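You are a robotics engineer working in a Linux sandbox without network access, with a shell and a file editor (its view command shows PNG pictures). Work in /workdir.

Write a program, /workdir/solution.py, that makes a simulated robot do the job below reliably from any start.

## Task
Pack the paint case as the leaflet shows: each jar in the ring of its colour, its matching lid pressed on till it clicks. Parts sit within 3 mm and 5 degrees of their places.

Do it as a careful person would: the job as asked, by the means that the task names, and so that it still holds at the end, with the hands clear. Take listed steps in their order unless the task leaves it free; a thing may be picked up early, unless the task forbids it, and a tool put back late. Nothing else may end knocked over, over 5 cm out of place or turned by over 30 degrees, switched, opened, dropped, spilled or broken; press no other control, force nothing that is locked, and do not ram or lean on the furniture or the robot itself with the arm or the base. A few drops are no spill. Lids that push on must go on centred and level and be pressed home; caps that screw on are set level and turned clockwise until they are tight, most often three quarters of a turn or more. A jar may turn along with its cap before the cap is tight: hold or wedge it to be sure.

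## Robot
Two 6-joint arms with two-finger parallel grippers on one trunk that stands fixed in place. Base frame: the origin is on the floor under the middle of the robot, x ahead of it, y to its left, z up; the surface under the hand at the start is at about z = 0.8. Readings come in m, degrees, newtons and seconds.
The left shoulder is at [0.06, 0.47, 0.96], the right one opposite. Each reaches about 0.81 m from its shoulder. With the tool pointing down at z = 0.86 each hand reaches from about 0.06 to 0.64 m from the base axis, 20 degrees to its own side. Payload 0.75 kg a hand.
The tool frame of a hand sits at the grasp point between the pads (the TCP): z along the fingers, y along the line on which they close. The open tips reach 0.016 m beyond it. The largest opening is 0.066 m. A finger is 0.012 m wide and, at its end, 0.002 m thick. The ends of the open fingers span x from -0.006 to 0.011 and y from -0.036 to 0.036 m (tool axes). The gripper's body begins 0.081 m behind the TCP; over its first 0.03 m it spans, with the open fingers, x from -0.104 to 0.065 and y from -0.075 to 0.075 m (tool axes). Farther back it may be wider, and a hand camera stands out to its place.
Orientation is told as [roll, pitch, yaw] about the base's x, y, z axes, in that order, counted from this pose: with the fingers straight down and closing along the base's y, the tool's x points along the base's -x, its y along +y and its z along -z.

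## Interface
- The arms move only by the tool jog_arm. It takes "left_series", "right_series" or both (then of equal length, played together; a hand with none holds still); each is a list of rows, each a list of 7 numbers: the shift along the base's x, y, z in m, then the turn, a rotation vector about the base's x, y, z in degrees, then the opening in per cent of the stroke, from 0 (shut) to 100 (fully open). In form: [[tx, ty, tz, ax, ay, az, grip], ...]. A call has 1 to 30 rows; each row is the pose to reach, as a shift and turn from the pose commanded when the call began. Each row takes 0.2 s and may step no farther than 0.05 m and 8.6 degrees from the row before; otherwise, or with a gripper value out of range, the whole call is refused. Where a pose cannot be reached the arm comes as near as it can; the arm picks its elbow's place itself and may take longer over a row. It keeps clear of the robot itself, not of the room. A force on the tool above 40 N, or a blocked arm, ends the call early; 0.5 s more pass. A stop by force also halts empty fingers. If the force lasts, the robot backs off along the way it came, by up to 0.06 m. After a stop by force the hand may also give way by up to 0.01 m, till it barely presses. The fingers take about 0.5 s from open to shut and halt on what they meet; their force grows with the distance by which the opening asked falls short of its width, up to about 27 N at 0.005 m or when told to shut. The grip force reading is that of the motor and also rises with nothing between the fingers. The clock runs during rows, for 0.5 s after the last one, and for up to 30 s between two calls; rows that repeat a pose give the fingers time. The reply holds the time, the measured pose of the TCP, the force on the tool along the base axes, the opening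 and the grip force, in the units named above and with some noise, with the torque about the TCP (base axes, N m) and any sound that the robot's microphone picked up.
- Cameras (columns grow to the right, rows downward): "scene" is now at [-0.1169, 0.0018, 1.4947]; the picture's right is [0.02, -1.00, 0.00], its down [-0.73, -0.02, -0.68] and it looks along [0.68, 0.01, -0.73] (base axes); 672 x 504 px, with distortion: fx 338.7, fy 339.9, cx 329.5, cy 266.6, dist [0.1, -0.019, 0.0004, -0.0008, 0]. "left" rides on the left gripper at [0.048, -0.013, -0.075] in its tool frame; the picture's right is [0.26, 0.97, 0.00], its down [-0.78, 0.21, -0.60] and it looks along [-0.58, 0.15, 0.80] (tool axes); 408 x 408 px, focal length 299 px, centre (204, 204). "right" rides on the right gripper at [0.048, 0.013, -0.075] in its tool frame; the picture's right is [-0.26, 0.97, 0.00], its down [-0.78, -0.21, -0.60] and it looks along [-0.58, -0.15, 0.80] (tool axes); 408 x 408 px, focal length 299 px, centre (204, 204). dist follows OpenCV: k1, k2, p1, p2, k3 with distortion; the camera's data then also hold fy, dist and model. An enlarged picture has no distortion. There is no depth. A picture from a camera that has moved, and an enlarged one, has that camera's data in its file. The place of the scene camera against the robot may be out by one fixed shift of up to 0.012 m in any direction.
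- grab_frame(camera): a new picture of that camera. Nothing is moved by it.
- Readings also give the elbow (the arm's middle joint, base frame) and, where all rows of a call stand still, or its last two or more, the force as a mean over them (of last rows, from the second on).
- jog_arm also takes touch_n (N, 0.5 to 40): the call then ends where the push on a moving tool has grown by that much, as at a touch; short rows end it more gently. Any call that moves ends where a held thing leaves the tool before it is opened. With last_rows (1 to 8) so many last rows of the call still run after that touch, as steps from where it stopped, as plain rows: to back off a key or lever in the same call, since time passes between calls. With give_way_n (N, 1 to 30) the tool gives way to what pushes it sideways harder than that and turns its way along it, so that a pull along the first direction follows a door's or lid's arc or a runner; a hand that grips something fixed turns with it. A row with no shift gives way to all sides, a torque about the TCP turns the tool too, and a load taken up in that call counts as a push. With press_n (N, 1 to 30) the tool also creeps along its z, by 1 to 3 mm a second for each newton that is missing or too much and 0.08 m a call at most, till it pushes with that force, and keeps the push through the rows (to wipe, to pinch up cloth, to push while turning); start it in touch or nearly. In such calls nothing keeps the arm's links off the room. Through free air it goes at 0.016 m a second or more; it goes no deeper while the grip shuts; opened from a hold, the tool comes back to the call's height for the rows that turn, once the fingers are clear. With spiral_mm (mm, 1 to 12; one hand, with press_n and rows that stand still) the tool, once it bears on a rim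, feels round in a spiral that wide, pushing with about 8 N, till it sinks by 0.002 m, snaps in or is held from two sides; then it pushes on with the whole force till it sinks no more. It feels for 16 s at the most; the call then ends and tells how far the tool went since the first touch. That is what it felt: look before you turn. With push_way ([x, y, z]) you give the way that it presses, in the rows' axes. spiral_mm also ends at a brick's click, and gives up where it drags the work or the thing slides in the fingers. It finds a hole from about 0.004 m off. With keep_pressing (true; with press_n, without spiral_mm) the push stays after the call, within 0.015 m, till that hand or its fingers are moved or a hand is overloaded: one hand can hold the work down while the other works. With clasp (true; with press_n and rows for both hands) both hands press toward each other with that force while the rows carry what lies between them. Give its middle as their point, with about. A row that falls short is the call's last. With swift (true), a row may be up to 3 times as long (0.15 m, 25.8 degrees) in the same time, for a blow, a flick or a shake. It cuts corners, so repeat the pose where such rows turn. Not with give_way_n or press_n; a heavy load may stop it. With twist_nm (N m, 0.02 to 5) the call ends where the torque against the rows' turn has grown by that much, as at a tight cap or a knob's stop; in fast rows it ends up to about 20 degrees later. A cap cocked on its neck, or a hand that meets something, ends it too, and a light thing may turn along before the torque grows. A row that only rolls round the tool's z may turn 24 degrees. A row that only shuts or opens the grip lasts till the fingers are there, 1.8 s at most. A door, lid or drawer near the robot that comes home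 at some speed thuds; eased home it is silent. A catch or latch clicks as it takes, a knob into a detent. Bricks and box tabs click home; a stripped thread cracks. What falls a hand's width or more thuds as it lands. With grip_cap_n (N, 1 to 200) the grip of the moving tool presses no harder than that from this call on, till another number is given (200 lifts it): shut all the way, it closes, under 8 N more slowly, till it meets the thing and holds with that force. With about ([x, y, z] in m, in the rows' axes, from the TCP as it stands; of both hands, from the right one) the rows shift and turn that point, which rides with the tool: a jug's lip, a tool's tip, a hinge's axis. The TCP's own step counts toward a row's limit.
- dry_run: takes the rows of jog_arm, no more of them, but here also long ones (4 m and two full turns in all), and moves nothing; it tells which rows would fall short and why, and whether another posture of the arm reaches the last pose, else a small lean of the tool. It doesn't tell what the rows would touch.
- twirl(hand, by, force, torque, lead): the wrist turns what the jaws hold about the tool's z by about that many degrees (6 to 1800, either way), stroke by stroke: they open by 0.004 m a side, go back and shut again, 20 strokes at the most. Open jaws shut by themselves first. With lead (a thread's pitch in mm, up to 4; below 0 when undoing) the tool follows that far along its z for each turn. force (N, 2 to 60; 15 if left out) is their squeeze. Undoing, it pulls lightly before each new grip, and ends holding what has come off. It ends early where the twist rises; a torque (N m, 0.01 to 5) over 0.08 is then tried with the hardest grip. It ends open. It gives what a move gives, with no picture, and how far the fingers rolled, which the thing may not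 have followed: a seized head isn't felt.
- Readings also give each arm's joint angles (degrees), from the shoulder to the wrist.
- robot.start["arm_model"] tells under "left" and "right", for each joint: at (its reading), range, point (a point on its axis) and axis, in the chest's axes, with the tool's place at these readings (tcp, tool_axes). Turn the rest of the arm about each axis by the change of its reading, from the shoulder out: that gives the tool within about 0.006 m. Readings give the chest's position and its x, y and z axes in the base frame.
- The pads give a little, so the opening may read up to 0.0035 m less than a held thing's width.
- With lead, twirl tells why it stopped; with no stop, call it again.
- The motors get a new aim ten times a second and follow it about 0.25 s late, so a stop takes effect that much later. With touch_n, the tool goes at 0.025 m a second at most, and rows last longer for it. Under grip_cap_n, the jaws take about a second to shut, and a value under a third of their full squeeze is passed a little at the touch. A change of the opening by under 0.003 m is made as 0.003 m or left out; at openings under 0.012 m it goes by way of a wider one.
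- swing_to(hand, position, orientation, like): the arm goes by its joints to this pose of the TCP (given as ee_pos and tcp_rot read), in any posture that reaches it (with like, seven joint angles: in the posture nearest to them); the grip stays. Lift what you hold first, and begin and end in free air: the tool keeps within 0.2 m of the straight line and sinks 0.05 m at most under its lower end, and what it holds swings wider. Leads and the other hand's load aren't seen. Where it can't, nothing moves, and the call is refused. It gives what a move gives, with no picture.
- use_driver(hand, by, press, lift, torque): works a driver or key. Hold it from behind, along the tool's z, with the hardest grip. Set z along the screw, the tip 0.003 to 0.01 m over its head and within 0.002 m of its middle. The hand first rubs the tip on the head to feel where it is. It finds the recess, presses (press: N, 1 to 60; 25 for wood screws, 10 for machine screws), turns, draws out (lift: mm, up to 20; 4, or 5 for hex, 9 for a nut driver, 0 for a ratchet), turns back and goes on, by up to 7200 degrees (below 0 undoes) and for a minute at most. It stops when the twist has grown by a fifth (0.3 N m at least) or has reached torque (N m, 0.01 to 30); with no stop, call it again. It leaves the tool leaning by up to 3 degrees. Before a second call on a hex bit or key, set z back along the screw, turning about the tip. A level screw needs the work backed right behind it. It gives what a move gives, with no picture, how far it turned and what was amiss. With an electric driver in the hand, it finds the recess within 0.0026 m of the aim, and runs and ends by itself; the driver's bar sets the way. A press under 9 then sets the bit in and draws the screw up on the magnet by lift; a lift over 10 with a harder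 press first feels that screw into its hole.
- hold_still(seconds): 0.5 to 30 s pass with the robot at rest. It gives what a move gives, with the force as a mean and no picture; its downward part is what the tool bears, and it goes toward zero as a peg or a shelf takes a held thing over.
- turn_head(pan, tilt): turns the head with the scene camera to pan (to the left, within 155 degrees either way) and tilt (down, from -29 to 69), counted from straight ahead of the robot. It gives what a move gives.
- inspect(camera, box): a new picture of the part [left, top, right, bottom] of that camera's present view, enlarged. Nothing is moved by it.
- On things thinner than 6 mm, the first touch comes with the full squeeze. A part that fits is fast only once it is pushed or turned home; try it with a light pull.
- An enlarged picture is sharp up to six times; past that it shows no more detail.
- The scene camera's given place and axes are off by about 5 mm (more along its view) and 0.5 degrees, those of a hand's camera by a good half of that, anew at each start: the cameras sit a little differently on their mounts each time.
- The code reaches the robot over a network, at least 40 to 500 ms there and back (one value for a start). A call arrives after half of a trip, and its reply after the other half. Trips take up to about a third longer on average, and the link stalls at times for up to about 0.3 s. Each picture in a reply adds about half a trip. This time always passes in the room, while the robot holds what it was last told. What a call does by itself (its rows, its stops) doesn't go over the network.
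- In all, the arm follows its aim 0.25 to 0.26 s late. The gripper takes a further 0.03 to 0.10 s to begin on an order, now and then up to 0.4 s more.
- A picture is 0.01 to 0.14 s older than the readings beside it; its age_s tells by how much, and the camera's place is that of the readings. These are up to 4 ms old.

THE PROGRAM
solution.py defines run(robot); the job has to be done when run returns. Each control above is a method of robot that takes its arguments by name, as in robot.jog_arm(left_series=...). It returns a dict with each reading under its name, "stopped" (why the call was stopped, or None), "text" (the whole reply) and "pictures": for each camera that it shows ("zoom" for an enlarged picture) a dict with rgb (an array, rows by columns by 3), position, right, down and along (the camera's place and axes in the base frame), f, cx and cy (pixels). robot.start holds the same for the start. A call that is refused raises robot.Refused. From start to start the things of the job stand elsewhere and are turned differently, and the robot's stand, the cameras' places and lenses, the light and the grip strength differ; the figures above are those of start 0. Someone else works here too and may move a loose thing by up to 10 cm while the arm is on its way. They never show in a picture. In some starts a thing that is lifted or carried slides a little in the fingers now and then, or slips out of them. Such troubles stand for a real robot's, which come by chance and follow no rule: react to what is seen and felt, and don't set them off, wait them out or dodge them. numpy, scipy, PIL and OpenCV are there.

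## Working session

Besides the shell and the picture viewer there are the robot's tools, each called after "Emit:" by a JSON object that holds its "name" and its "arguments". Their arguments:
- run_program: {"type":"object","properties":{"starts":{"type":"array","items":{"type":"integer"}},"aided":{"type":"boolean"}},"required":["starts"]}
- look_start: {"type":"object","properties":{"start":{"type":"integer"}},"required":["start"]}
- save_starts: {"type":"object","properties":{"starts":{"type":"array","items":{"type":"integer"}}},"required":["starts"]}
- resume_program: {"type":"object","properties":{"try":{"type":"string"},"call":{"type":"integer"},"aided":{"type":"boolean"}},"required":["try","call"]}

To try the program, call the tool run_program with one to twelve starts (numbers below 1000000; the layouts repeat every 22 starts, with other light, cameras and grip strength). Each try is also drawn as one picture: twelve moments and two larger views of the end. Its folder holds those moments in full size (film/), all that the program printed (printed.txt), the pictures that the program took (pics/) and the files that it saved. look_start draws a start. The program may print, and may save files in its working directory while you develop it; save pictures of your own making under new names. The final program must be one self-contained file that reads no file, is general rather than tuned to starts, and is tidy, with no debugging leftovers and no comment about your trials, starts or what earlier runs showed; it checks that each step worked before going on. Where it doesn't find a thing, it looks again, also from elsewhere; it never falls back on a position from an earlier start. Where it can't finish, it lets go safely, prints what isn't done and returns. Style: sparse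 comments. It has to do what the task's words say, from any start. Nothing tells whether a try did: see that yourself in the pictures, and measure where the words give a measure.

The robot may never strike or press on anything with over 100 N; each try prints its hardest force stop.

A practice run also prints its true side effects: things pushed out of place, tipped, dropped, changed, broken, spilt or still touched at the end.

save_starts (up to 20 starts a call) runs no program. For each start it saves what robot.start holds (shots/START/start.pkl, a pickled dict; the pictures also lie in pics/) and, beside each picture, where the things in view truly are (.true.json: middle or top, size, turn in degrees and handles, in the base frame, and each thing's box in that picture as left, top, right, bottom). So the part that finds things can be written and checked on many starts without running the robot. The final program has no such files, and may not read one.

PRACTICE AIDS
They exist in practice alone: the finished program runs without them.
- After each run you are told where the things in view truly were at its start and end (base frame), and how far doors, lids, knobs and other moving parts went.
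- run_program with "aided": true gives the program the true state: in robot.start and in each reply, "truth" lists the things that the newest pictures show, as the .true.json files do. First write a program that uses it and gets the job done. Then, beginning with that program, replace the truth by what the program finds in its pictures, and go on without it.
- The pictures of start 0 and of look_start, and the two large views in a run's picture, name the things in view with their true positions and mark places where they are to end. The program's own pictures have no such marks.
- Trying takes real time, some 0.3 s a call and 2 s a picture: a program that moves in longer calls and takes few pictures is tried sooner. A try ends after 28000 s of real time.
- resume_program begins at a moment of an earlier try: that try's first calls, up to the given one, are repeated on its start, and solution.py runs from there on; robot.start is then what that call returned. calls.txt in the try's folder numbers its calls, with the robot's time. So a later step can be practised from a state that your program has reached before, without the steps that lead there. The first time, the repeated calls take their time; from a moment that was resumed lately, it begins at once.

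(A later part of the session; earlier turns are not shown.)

```bash
cd /workdir; sed -n 55,120p runs/056_start2062/calls.txt | cut -c1-150; ls runs/056_start2062/pics | grep png | tr '\n' ' '; cat dev/probe.py; cat dev/mont.py dev/mp.py
```

```text
55 157.6 s jog_arm
56 159.0 s jog_arm
57 160.8 s jog_arm
58 163.5 s jog_arm
59 164.0 s grab_frame
60 167.8 s jog_arm
61 168.3 s grab_frame
62 170.7 s jog_arm
63 171.2 s grab_frame
64 172.9 s jog_arm
65 174.5 s jog_arm
66 176.1 s jog_arm
67 177.7 s jog_arm
68 180.7 s jog_arm
69 181.1 s grab_frame
70 183.7 s jog_arm
71 186.6 s jog_arm
72 191.2 s jog_arm
73 191.6 s inspect
74 192.4 s inspect
75 193.1 s inspect
76 193.8 s inspect
77 194.6 s inspect
78 195.3 s inspect
79 196.0 s inspect
80 196.7 s inspect
81 221.5 s jog_arm
82 221.9 s grab_frame
83 243.6 s jog_arm
84 244.1 s grab_frame
85 245.9 s jog_arm
86 247.3 s jog_arm
87 249.0 s jog_arm
88 249.4 s grab_frame
89 251.2 s jog_arm
90 252.6 s jog_arm
91 253.9 s jog_arm
92 255.7 s jog_arm
93 257.7 s jog_arm
94 260.7 s jog_arm
95 261.1 s grab_frame
96 266.5 s jog_arm
97 267.1 s grab_frame
98 267.8 s inspect
99 275.2 s jog_arm
100 275.8 s grab_frame
101 278.3 s jog_arm
102 278.8 s grab_frame
103 280.8 s jog_arm
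104 281.3 s grab_frame
105 283.5 s jog_arm
106 285.1 s jog_arm
107 286.7 s jog_arm
108 289.8 s jog_arm
109 295.0 s jog_arm
110 295.5 s grab_frame
111 301.7 s jog_arm
112 302.3 s grab_frame
113 303.0 s inspect
114 316.9 s jog_arm
000_left.png 000_right.png 000_scene.png 005_scene.png 006_zoom.png 007_zoom.png 008_zoom.png 009_zoom.png 010_zoom.png 011_zoom.png 012_zoom.png 014_zoom.png 017_left.png 020_left.png 025_right.png 028_right.png 032_right.png 036_left.png 039_left.png 042_left.png 046_right.png 049_right.png 056_right.png 059_right.png 060_zoom.png 062_right.png 063_zoom.png 067_right.png 068_zoom.png 076_right.png 079_right.png 081_right.png 088_right.png 093_zoom.png 094_zoom.png 095_zoom.png 096_zoom.png 097_zoom.png 098_zoom.png 099_zoom.png 100_zoom.png 103_right.png 106_right.png 110_right.png 118_right.png 120_right.png 121_zoom.png 124_left.png 126_left.png 128_left.png 135_left.png 137_left.png 138_zoom.png def run(robot):
    r = robot.hold_still(seconds=.5)
    for side in ('left', 'right'):
        print(side, r[side + '_ee_pos'], r[side + '_tcp_rot'], r[side + '_width'], r[side + '_wrist_force'])
        robot.grab_frame(camera=side)
    r = robot.inspect(camera='scene', box=[230, 170, 430, 320])
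    r = robot.grab_frame(camera='scene')
    print([(t['centre'], t['yaw'], t['tilt'], t['foot_top_z']) for t in r['truth'] if t['name'] == 'dark divider'])
import sys,pickle,cv2,numpy as np
run=sys.argv[1]; L=pickle.load(open(f'/workdir/runs/{run}/log.pkl','rb'))
ims=[]
for a in sys.argv[2:]:
    lo,hi=(map(int,a.split('-')) if '-' in a else (int(a),int(a)))
    for n in range(lo,hi+1):
        if L[n][0] in('grab_frame','inspect'):
            for k,p in L[n][2]['pictures'].items():
                im=p['rgb'][...,::-1].copy(); im=cv2.resize(im,(int(408*im.shape[1]/im.shape[0]),408)); im=im[:, (im.shape[1]-408)//2:][:,:408].copy()
                cv2.putText(im,f'{n} {k}',(4,16),0,.55,(0,255,255),1); ims.append(im)
ims=ims[:12]; w=min(len(ims),4 if len(ims)>6 else 3)
while len(ims)%w: ims.append(ims[0]*0)
cv2.imwrite('/tmp/m.jpg',np.vstack([np.hstack(ims[i:i+w]) for i in range(0,len(ims),w)]),[1,90])
"""montage of a run's own pictures:  mp.py RUN lo-hi"""
import sys,glob,cv2,numpy as np,os
run=sys.argv[1]; ims=[]
files=sorted(glob.glob(f'/workdir/runs/{run}/pics/*.png'),key=lambda f:int(os.path.basename(f).split('_')[0]))
for a in sys.argv[2:]:
    lo,hi=(map(int,a.split('-')) if '-' in a else (int(a),int(a)))
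    for f in files:
        if lo<=int(os.path.basename(f).split('_')[0])<=hi:
            im=cv2.imread(f); im=cv2.resize(im,(int(408*im.shape[1]/im.shape[0]),408)); im=im[:, (im.shape[1]-408)//2:][:,:408].copy()
            cv2.putText(im,os.path.basename(f)[:-4],(4,16),0,.55,(0,255,255),1); ims.append(im)
ims=ims[:12]; w=min(len(ims),4 if len(ims)>6 else 3)
while len(ims)%w: ims.append(ims[0]*0)
cv2.imwrite('/tmp/m.jpg',np.vstack([np.hstack(ims[i:i+w]) for i in range(0,len(ims),w)]),[1,90])
```

View /workdir/runs/056_start2062/film.png

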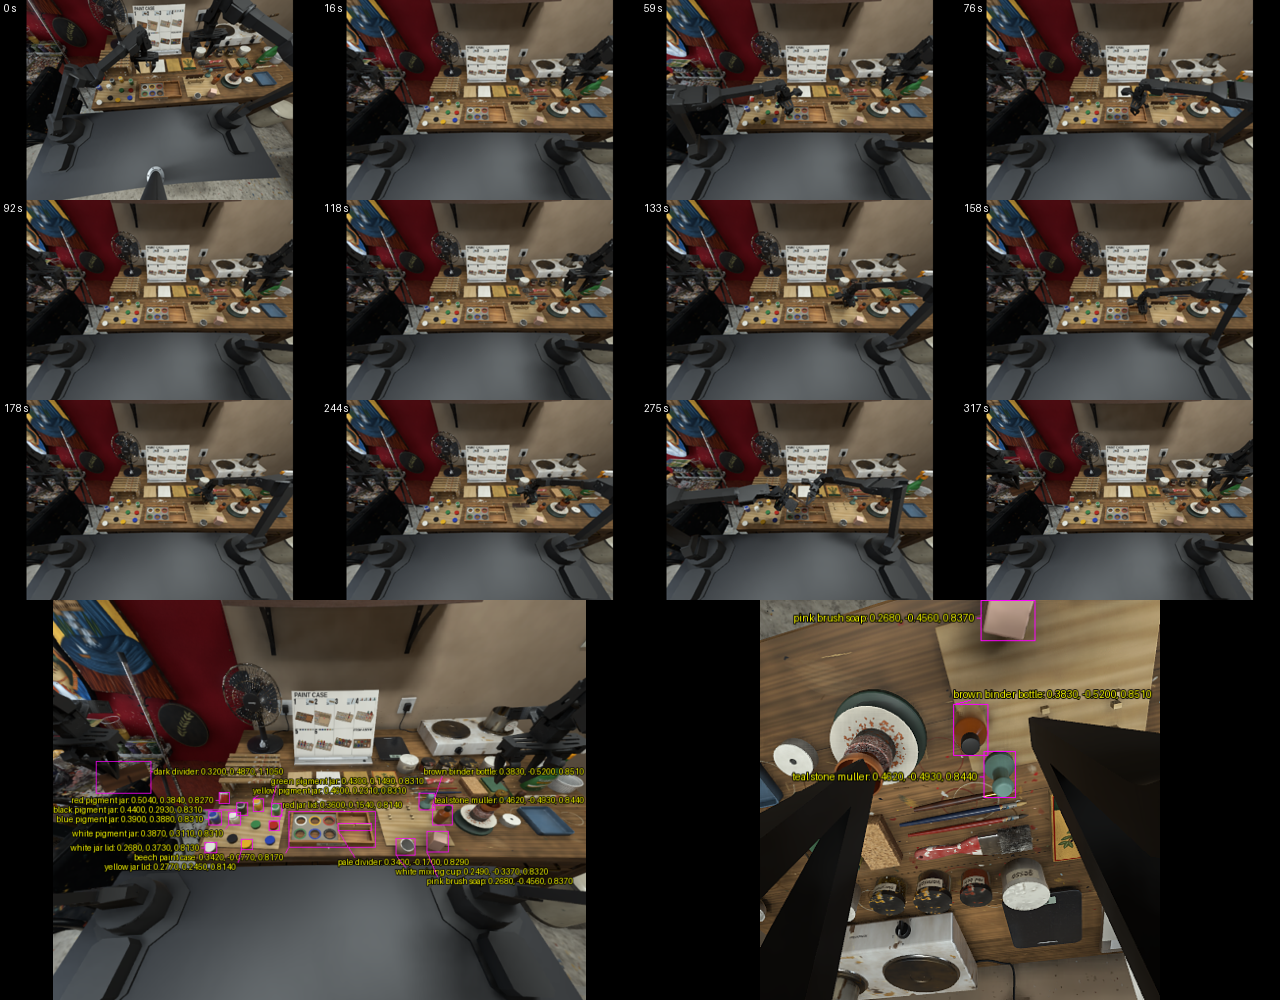

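```bash
cd /workdir; python3 dev/mp.py 056_start2062 88 103-138
```

```text
(no output)
```

View /tmp/m.jpg

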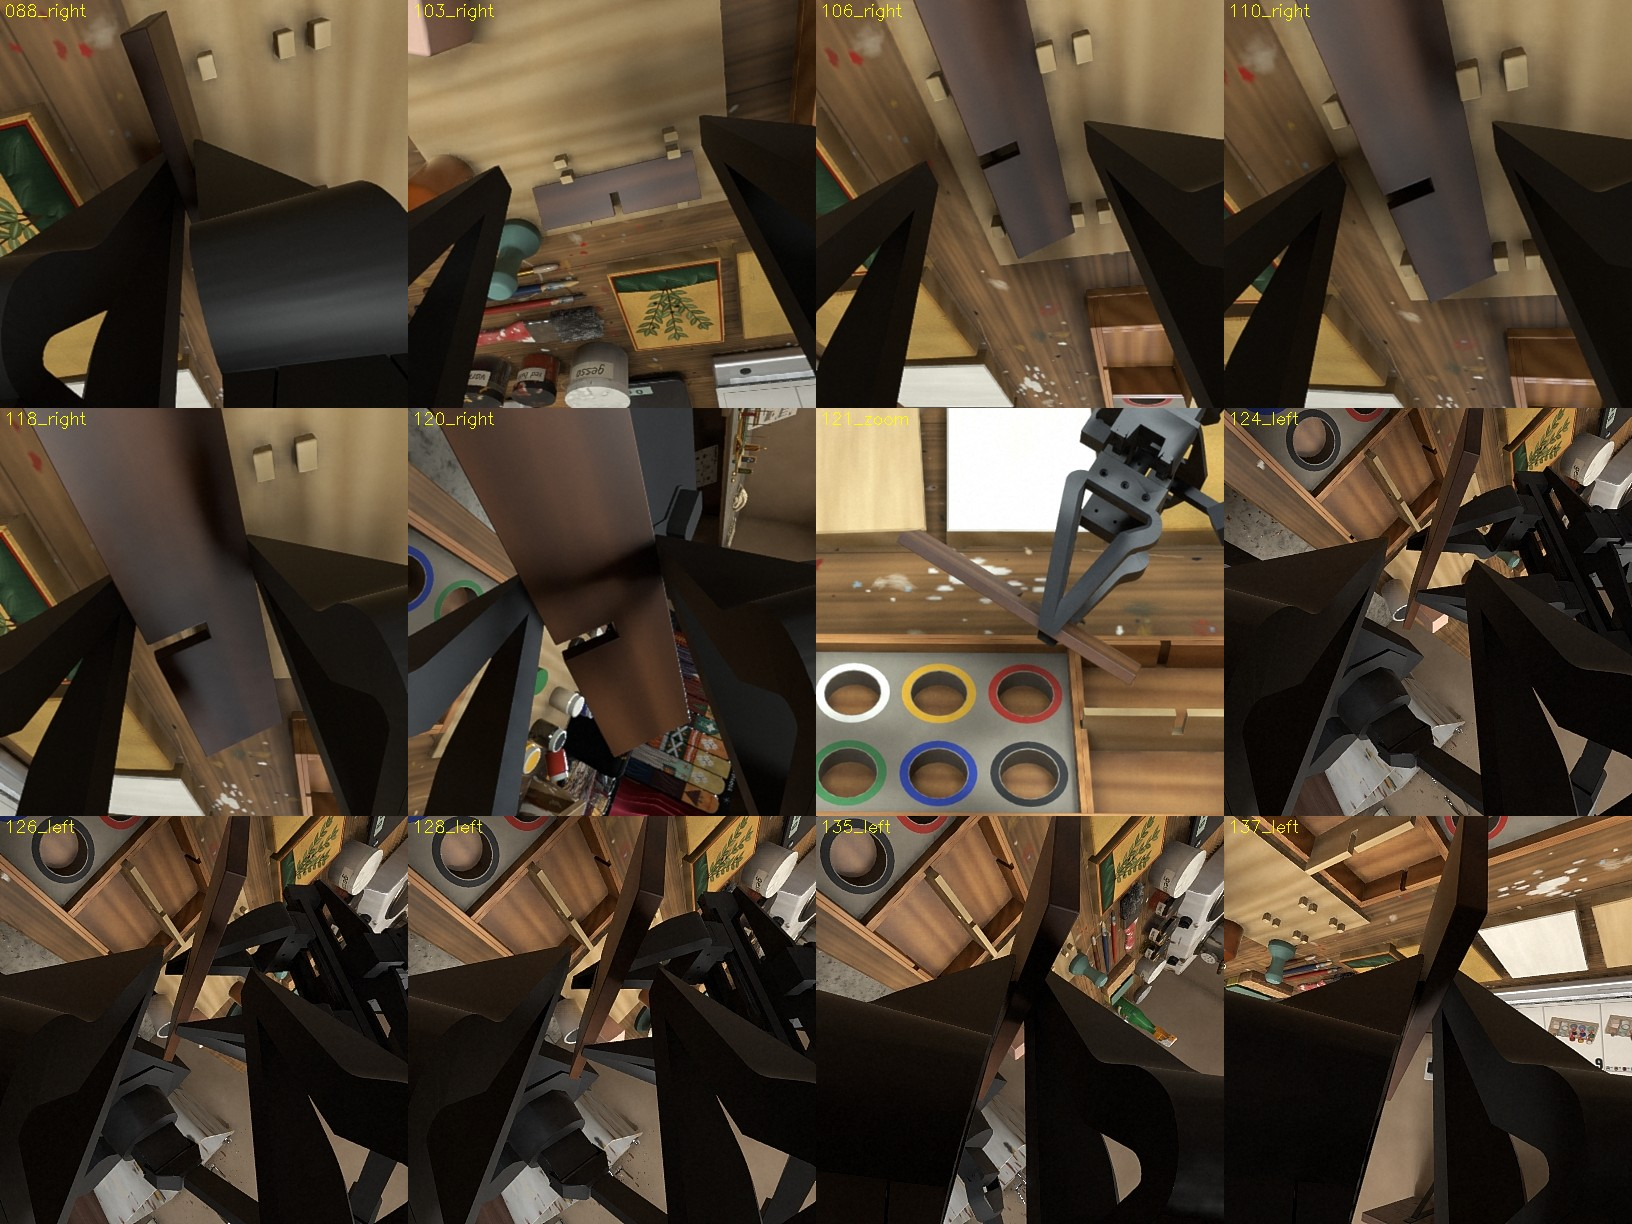

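View /workdir/runs/056_start2062/pics/138_zoom.png

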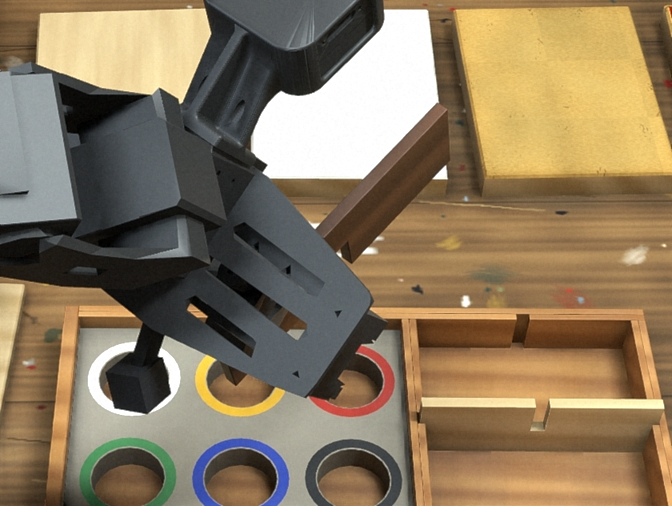

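View /workdir/runs/056_start2065/film.png

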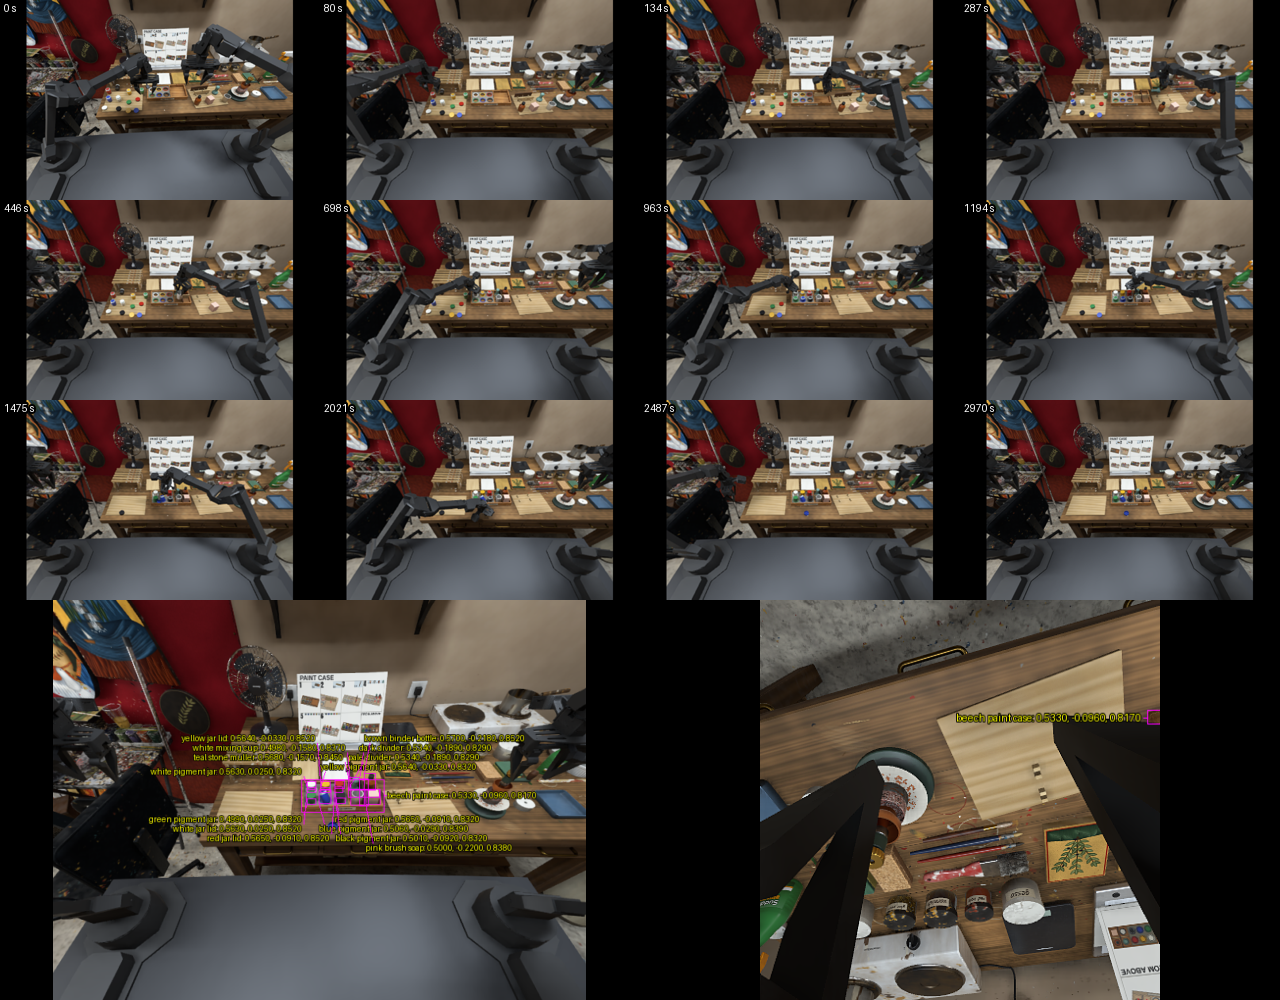

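```bash
cd /workdir; cat runs/056_start2062/pics/137_left.json; echo; ls runs/056_start2065/pics | grep png | sort -n | tr '\n' ' ' | sed 's/.png//g; s/_right/r/g; s/_left/l/g; s/_zoom/z/g'; cat dev/flat3.py dev/drop2.py
```

```text
{"position": [0.2102, 0.0223, 1.0453], "right": [0.5342, 0.8355, -0.1283], "down": [0.2912, -0.0394, 0.9558], "along": [0.7936, -0.548, -0.2644], "f": 299.0, "cx": 204.0, "cy": 204.0, "age_s": 0.039}
000l 000r 000_scene 005_scene 006z 007z 008z 009z 010z 011z 012z 013z 016l 019l 024r 026r 031l 034l 037l 041r 044r 051r 054r 055z 057r 058z 064r 065z 071r 072z 076r 077z 085r 087r 090r 097r 099r 100z 103r 104z 109r 110z 113r 114z 120r 123r 125r 132r 135z 136z 137z 138z 139z 140z 141z 142z 145r 147z 148z 149z 150z 151z 152z 153z 154z 157r 161r 169z 170z 171z 172z 173z 174z 175z 176z 178r 183r 190r 192r 194z 201r 204z 205z 206z 207z 208z 209z 210z 211z 213r 215r 222r 225r 226z 229r 230z 238r 242r 244r 246r 252r 255r 256z 258r 259z 267r 274r 277r 279r 281r 287r 290r 291z 293r 294z 302r 308r 315r 318r 320r 322r 329r 331r 332z 334r 335z 343r 346r 349z 351r 353z 354z 355z 356z 357z 358z 359z 360z 362l 364l 371l 373l 374z 384l 388r 390r 396r 398r 399z 401r 402z 410r 414l 416l 422l 424l 425z 427l 428z 437l 439l 441l 447l 449l 450z 453l 454z 463l 465l 467l 473l 475l 476z 479l 480z 488l 490l 492l 498l 500l 501z 504l 505z 513l 515z 516z 517z 518z 519z 520z 521z 522z 524l 529l 536l 539l 540z 550l 554r 556r 562r 565r 566z 568r 569z 577r 582l 584l 590l 592l 593z 595l 596z 603l 605l 606z 617l 618z 621l 623l 629l 632l 633z 635l 636z 646l 647z 656l 657z 666l 667z 674l 679r 680z 690r 691z 693z 694z 695z 696z 697z 698z 699z 700z 702l 704l 710l 713l 714z 724l 727r 729r 735r 737r 738z 740r 741z 748r 751r 752z 761r 762z 765l 767l 773l 775l 776z 778l 779z 786l 788l 789z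 800l 801z 803l 805l 811l 814l 815z 817l 818z 825l 826z 829z 830z 831z 832z 833z 834z 835z 836z 839r 843r 847z 848z 849z 850z 851z 852z 853z 854z 856r 860r 867r 869r 870z 873r 874z 881r 883z 884z 885z 886z 887z 888z 889z 890z 893r 897r 904r 906r 907z 909r 910z 917r 921r 923z 924z 925z 926z 927z 928z 929z 930z 931z 932z 933z 934z 935z 936z 937z 938z 940r 942z 943z 944z 945z 946z 947z 948z 949z 951r 953r 956z 957z 958z 959z 960z 961z 962z 963z 965r 968z 969z 970z 971z 972z 973z 974z 975z 978r 982r 986z 987z 988z 989z 990z 991z 992z 993z 995r 997z 998z 999z 1000z 1001z 1002z 1003z 1004z 1006r 1008r 1011z 1012z 1013z 1014z 1015z 1016z 1017z 1018z 1021r 1023z 1024z 1025z 1026z 1027z 1028z 1029z 1030z 1032r 1036r 1039z 1040z 1041z 1042z 1043z 1044z 1045z 1046z 1048r 1050z 1051z 1052z 1053z 1054z 1055z 1056z 1057z 1059r 1063r 1067z 1068z 1069z 1070z 1071z 1072z 1073z 1074z 1076r 1078z 1079z 1080z 1081z 1082z 1083z 1084z 1085z 1087r 1091r 1094z 1095z 1096z 1097z 1098z 1099z 1100z 1101z 1103r 1105z 1106z 1107z 1108z 1109z 1110z 1111z 1112z 1114r 1119r 1126r 1128r 1129z 1131r 1132z 1143r 1144z 1149l 1151l 1153l 1159l 1162l 1163z 1165l 1166z 1176l 1177z 1186l 1187z 1196l 1197z 1208l 1209z 1216l 1217z 1229l 1233z 1234z 1235z 1236z 1237z 1238z 1239z 1240z 1242l 1244l 1250l 1252l 1253z 1255l 1256z 1263l 1267r 1268z 1276r 1277z 1279z 1281l 1285r 1287z 1289l 1292r 1295r 1297z 1298z 1299z 1300z 1301z 1302z 1303z 1304z 1306r 1310r 1319z 1320z 1321z 1322z 1323z 1324z 1325z 1326z 1328r 1331r 1333z 1334z 1335z 1336z 1337z 1338z 1339z 1340z 1342l 1346l 1355z 1356z 1357z 1358z 1359z 1360z 1361z 1362z 1364r 1366r 1369l 1372r 1374r 1378l 1381r 1383r 1386l 1388l 1391r 1393r 1395z 1396z 1397z 1398z 1399z 1400z 1401z 1402z 1404r 1406r 1409l 1412r 1414r 1417l 1420r 1422r 1426l 1428l 1431r 1433r 1435z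 1436z 1437z 1438z 1439z 1440z 1441z 1442z 1443z 1445l 1448r 1450z 1452l 1455r 1458r 1460r 1463l 1466r 1468r 1471l 1475r 1477r 1480l 1482l 1485r 1487r 1489z 1490z 1491z 1492z 1493z 1494z 1495z 1496z 1498r 1500r 1503l 1506r 1508r 1511l 1514r 1516r 1519l 1521l 1524r 1526r 1529z 1530z 1531z 1532z 1533z 1534z 1535z 1536z 1538r 1540r 1543l 1546r 1548z 1549z 1550z 1551z 1552z 1553z 1554z 1555z 1558l 1562z 1563z 1564z 1565z 1566z 1567z 1568z 1569z 1571r 1573r 1576l 1579r 1581r 1583r 1586l 1590r 1593l 1595l 1598r 1600r 1602z 1603z 1604z 1605z 1606z 1607z 1608z 1609z 1610z 1612l 1615r VERB[0]=1; SAVE[0]=0
del STEPS[2:]
class Enough(BaseException): pass
_deliver = Packer.deliver; DROPPED = {}
def snapshot(P, pic, thing, tag):
    who = lambda h: None if h is None else h.name
    pickle.dump(dict(P=P.belief.P, values=[p.value for p in P.belief.parts], arms=[(a.q, a.width) for a in P.arms],
        things={n: (t.known, who(t.holder), t.checked, t.last, t.home, t.fast) for n, t in P.things.items()}, gains={who(k): v for k, v in P.gains.items()},
        map=P.map.shots, first=FIRST[0], pic=pic.shots if pic.arm else None, arm=who(pic.arm), name=thing.name, hints=thing.hints, refuted=thing.refuted, truth=P.robot.truth[thing.name], start=P.robot.start, overview=P.overview), open(f'snap_{tag}.bin', 'wb'))
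FIRST = []
_ts = Packer.take_stock
def take_stock(self, anew=True):
    FIRST.append(FIRST[0] if FIRST else self.map.shots); _ts(self, anew)
Packer.take_stock = take_stock
RNG = []
def deliver(self, arm):
    thing = arm.load
    if not RNG: RNG.append(np.random.default_rng(SEED + int(abs(self.robot.start['left_ee_pos'][0]) * 1e4) + int(self.robot.truth['case']['centre'][0] * 1e3))); RNG.append('dark divider' if RNG[0].random() < DARK else 'pale divider')
    rng, victim = RNG
    if thing.name == victim and not DROPPED:
        DROPPED[0] = self.robot.n
        way = (self.goal(thing) - thing.pose)[:3, 3] * [1, 1, 0]
        T = shifted(arm.pose, way * rng.uniform(0, .3) + [rng.uniform(-.012, .012), 0, rng.uniform(0.0, .05)])
        T[:3, :3] = rot(rng.normal(0, 4, 3) * DEG) @ rot(thing.pose[:3, 0] * rng.choice([-1, 1]) * rng.uniform(6, 14) * DEG) @ T[:3, :3]
        self.travel(arm, T); arm.squeeze(.03); self.robot.hold_still(seconds=1)
        arm.load = None; self.lose(thing)
        raise Lost('dropped')
    _deliver(self, arm)
Packer.deliver = deliver
_search = Packer.search
def search(self, pic, thing):
    if DROPPED and thing.name == RNG[1]:
        t = self.robot.truth[thing.name]; print(' TRUE', thing.name, t['centre'], t['yaw'], t['tilt'], t['foot_top_z'], t['call'])
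        snapshot(self, pic, thing, self.robot.n)
    r = _search(self, pic, thing)
    if DROPPED and r: print(' GOT', carry(thing.pose, thing.shape.middle) * 1e3, round(heading(thing.pose[:, 0]) / DEG), round(tilt(thing.pose) / DEG))
    return r
Packer.search = search
_adv = Packer.advance
def advance(self, thing):
    if self.robot.n > (DROPPED[0] + 120 if DROPPED else 130) or DROPPED and thing.name != RNG[1]: raise Enough
    _adv(self, thing)
Packer.advance = advance
SEED, DARK = 0, .35
_work = Packer.work
def work(self):
    try: _work(self)
    except Enough: print('ENOUGH')
Packer.work = work
VERB[0]=1; SAVE[0]=0
# practice: lids are let go in odd attitudes, then the normal logic has to recover
_deliver = Packer.deliver; DROPPED = set(); RNG = []
_begin = Packer.begin
def begin(self):
    _begin(self)
    RNG.append(np.random.default_rng(int(abs(self.case.pose[0, 3]) * 1e6) + 1))
    cs = list(RNG[0].permutation(list(RINGS))[:4])
    STEPS[:] = [[c + ' jar' for c in cs], [c + ' lid' for c in cs]]
Packer.begin = begin
def deliver(self, arm):
    thing, rng = arm.load, RNG[0]
    if thing.kind == 'lid' and thing.name not in DROPPED:
        DROPPED.add(thing.name)
        A = thing.pose; way = (self.goal(thing) - A)[:3, 3] * [1, 1, 0]
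        for _ in range(400):
            a = rng.uniform(0, 2 * np.pi); lean = rng.uniform(LO, HI) * DEG
            B = pose(rz(a) @ rx(lean) @ rz(rng.uniform(0, 2 * np.pi)), A[:3, 3] + way * rng.uniform(0, .9))
            B[2, 3] = TABLE + rng.uniform(.07, .14); T = B @ inv(thing.value)
            if strain(arm, T) < 8 and self.terrain().shortfall(carry(T, hand_points(OPEN))) < -.005 and abs(B[0, 3] - self.case.pose[0, 3]) < .07 and carry(inv(self.case.pose), B[:3, 3])[0] < -.19: break
        else: return _deliver(self, arm)
        self.travel(arm, T); arm.squeeze(.06); self.robot.hold_still(seconds=2)
        arm.load = None; self.lose(thing)
        raise Lost(f'dropped {thing.name} {lean / DEG:.0f}')
    _deliver(self, arm)
Packer.deliver = deliver
_search = Packer.search
def search(self, pic, thing):
    r = _search(self, pic, thing)
    if thing.name in DROPPED:
        t = self.robot.truth.get(thing.name)
        if t: print(' TRUE', thing.name, t['centre'], t['tilt'], t['call'])
        if r: print(' GOT', carry(thing.pose, thing.shape.middle) * 1e3, round(tilt(thing.pose) / DEG))
    return r
Packer.search = search
LO, HI = 45, 115
```

```bash
cd /workdir; python3 dev/mp.py 056_start2065 839 843 856 860 867 869 870 873 881 893 897 904; cp /tmp/m.jpg /tmp/m1.jpg; python3 dev/mp.py 056_start2065 906 907 909 910 917 921 940 951 953 965 978 982
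```

```text
(no output)
```

View /tmp/m1.jpg

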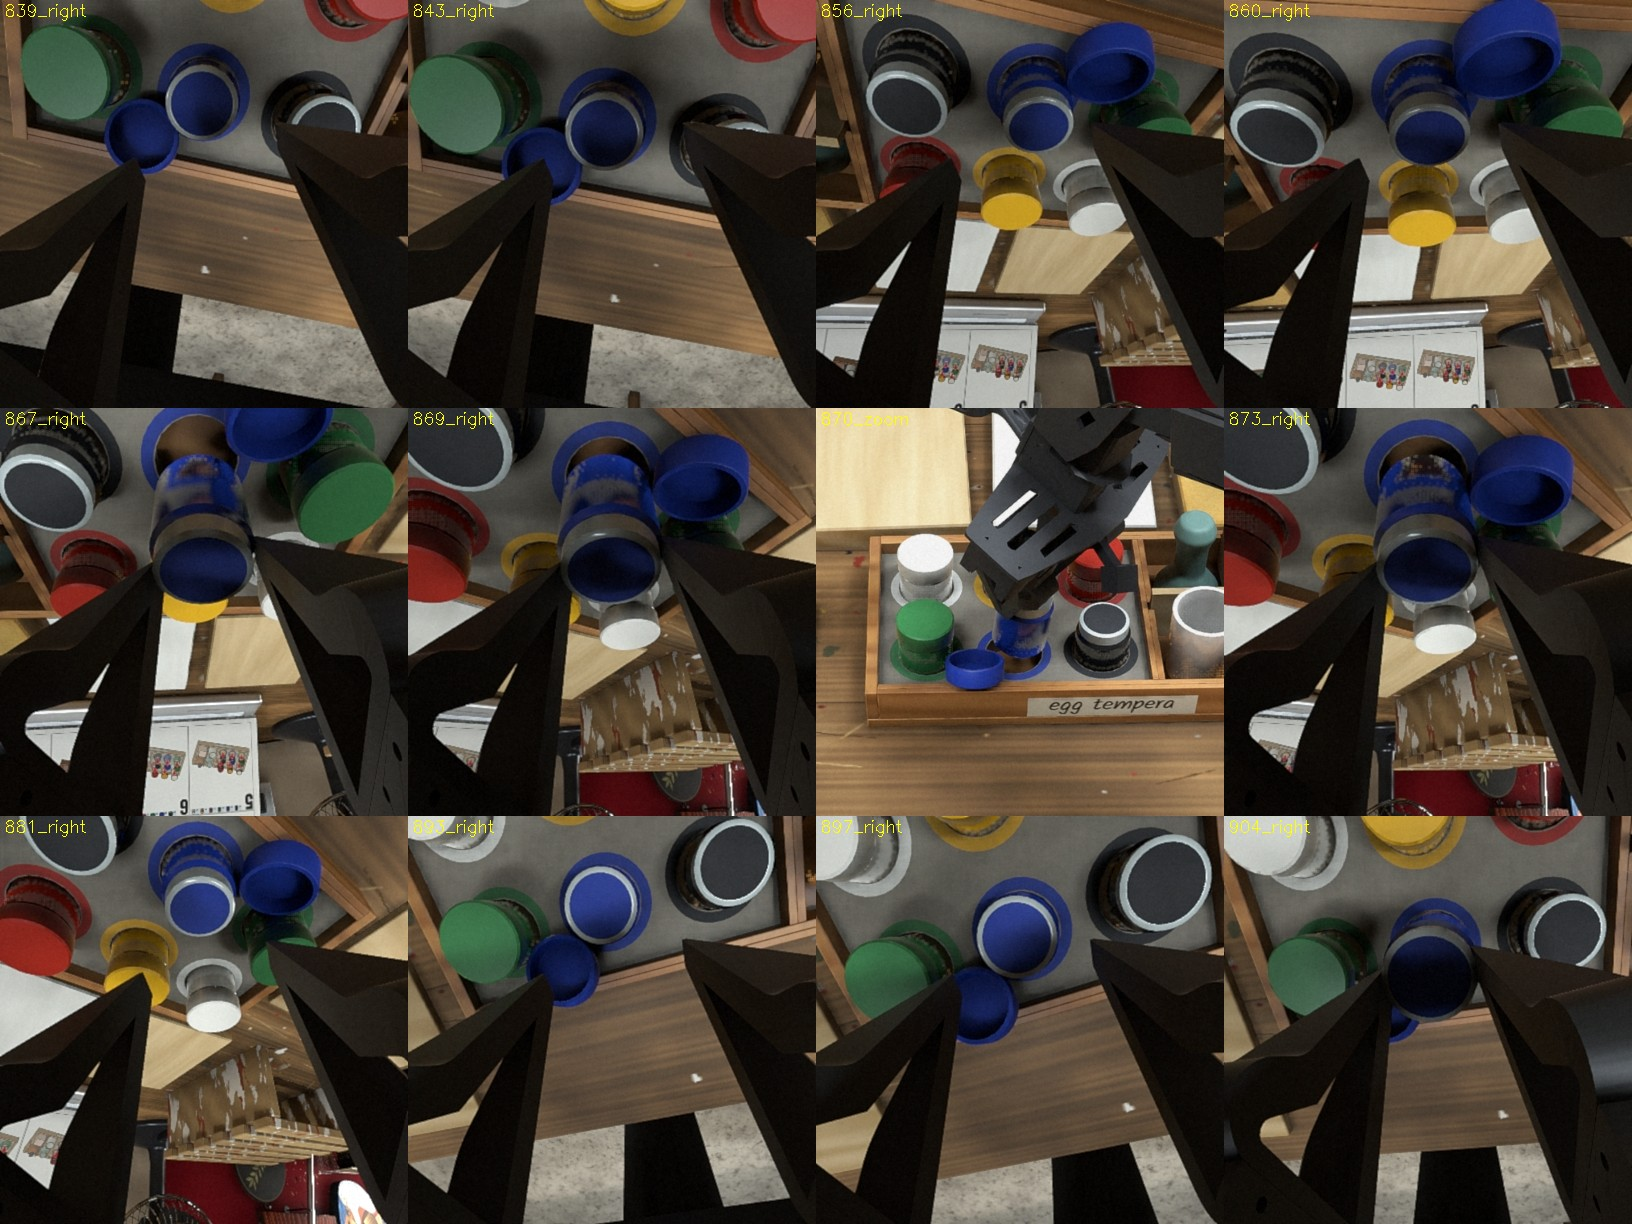

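View /tmp/m.jpg

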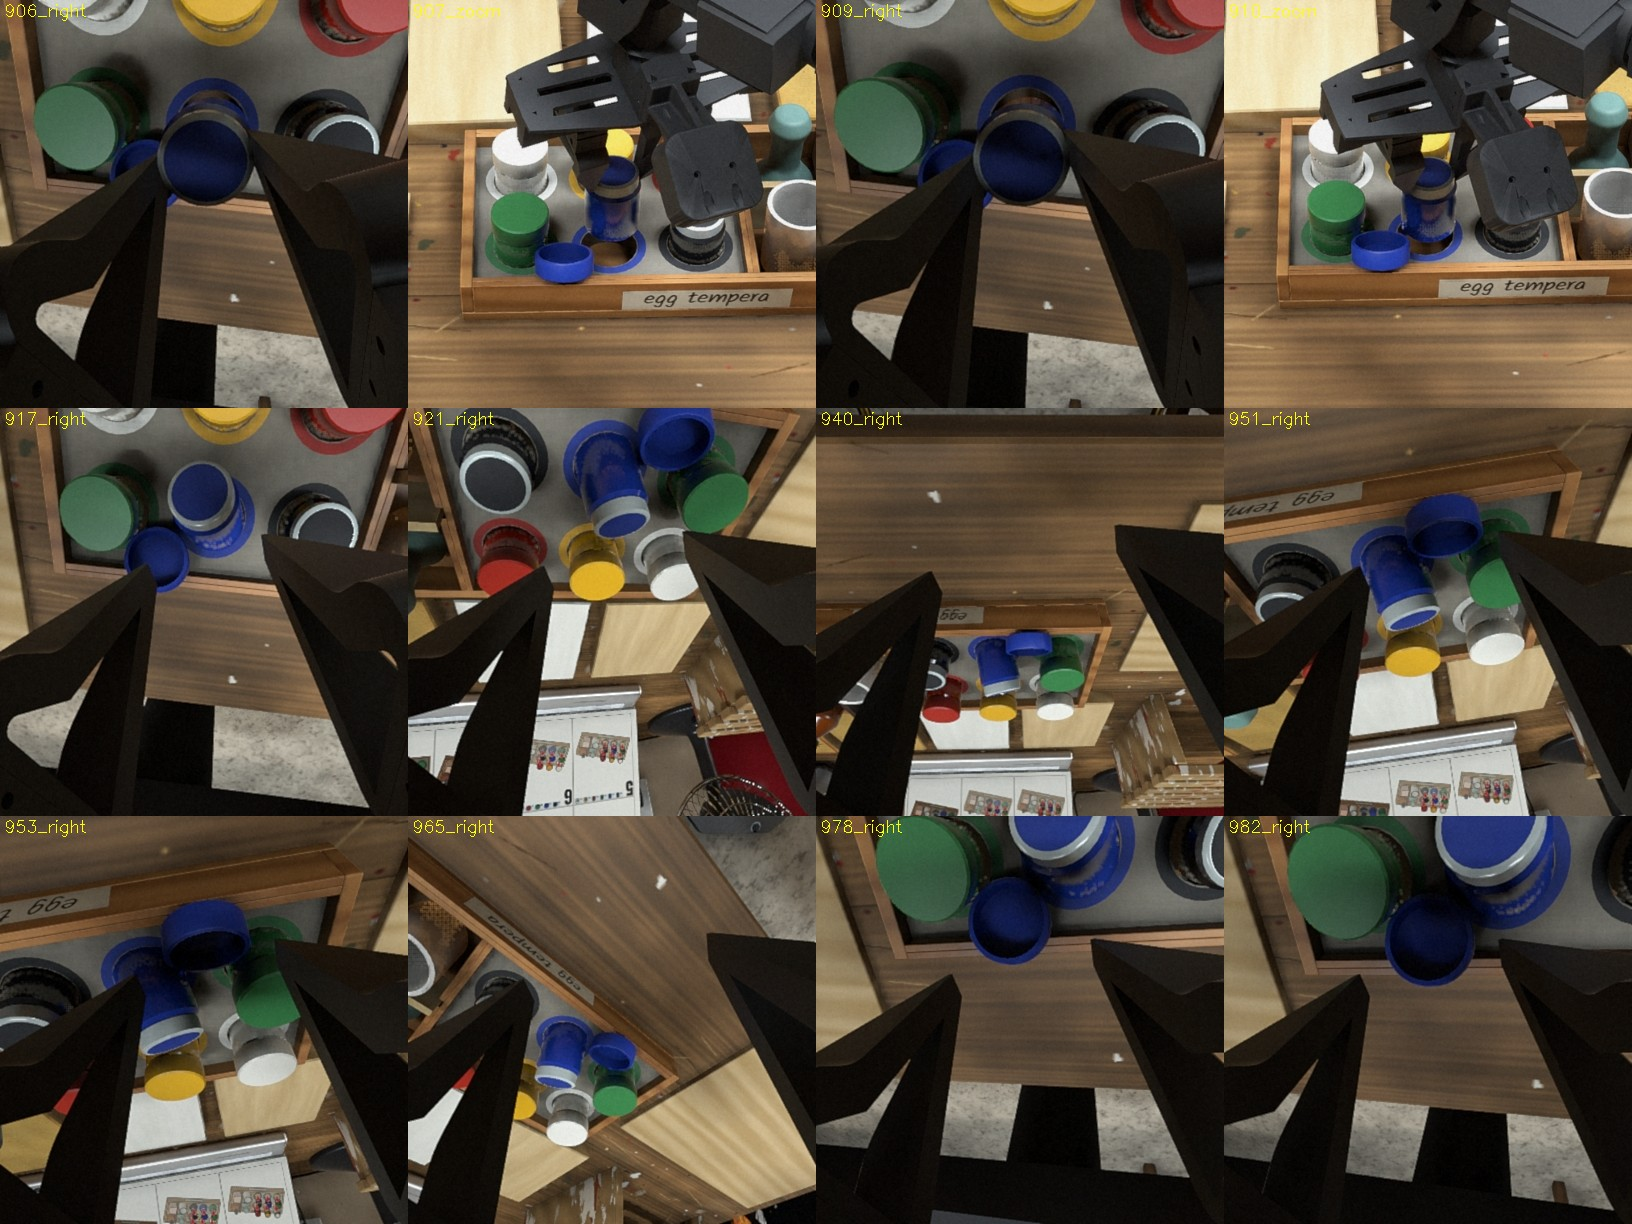

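```bash
cd /workdir; python3 dev/mp.py 056_start2065 803 805 811 814 815 817 818 825 826; cp /tmp/m.jpg /tmp/m1.jpg; python3 dev/mp.py 056_start2065 1114 1119 1126 1128 1129 1143 1144 1149 1229 1306 1310 1346;  ls dev/snaps | head -50
```

```text
ls: cannot access 'dev/snaps': No such file or directory
```

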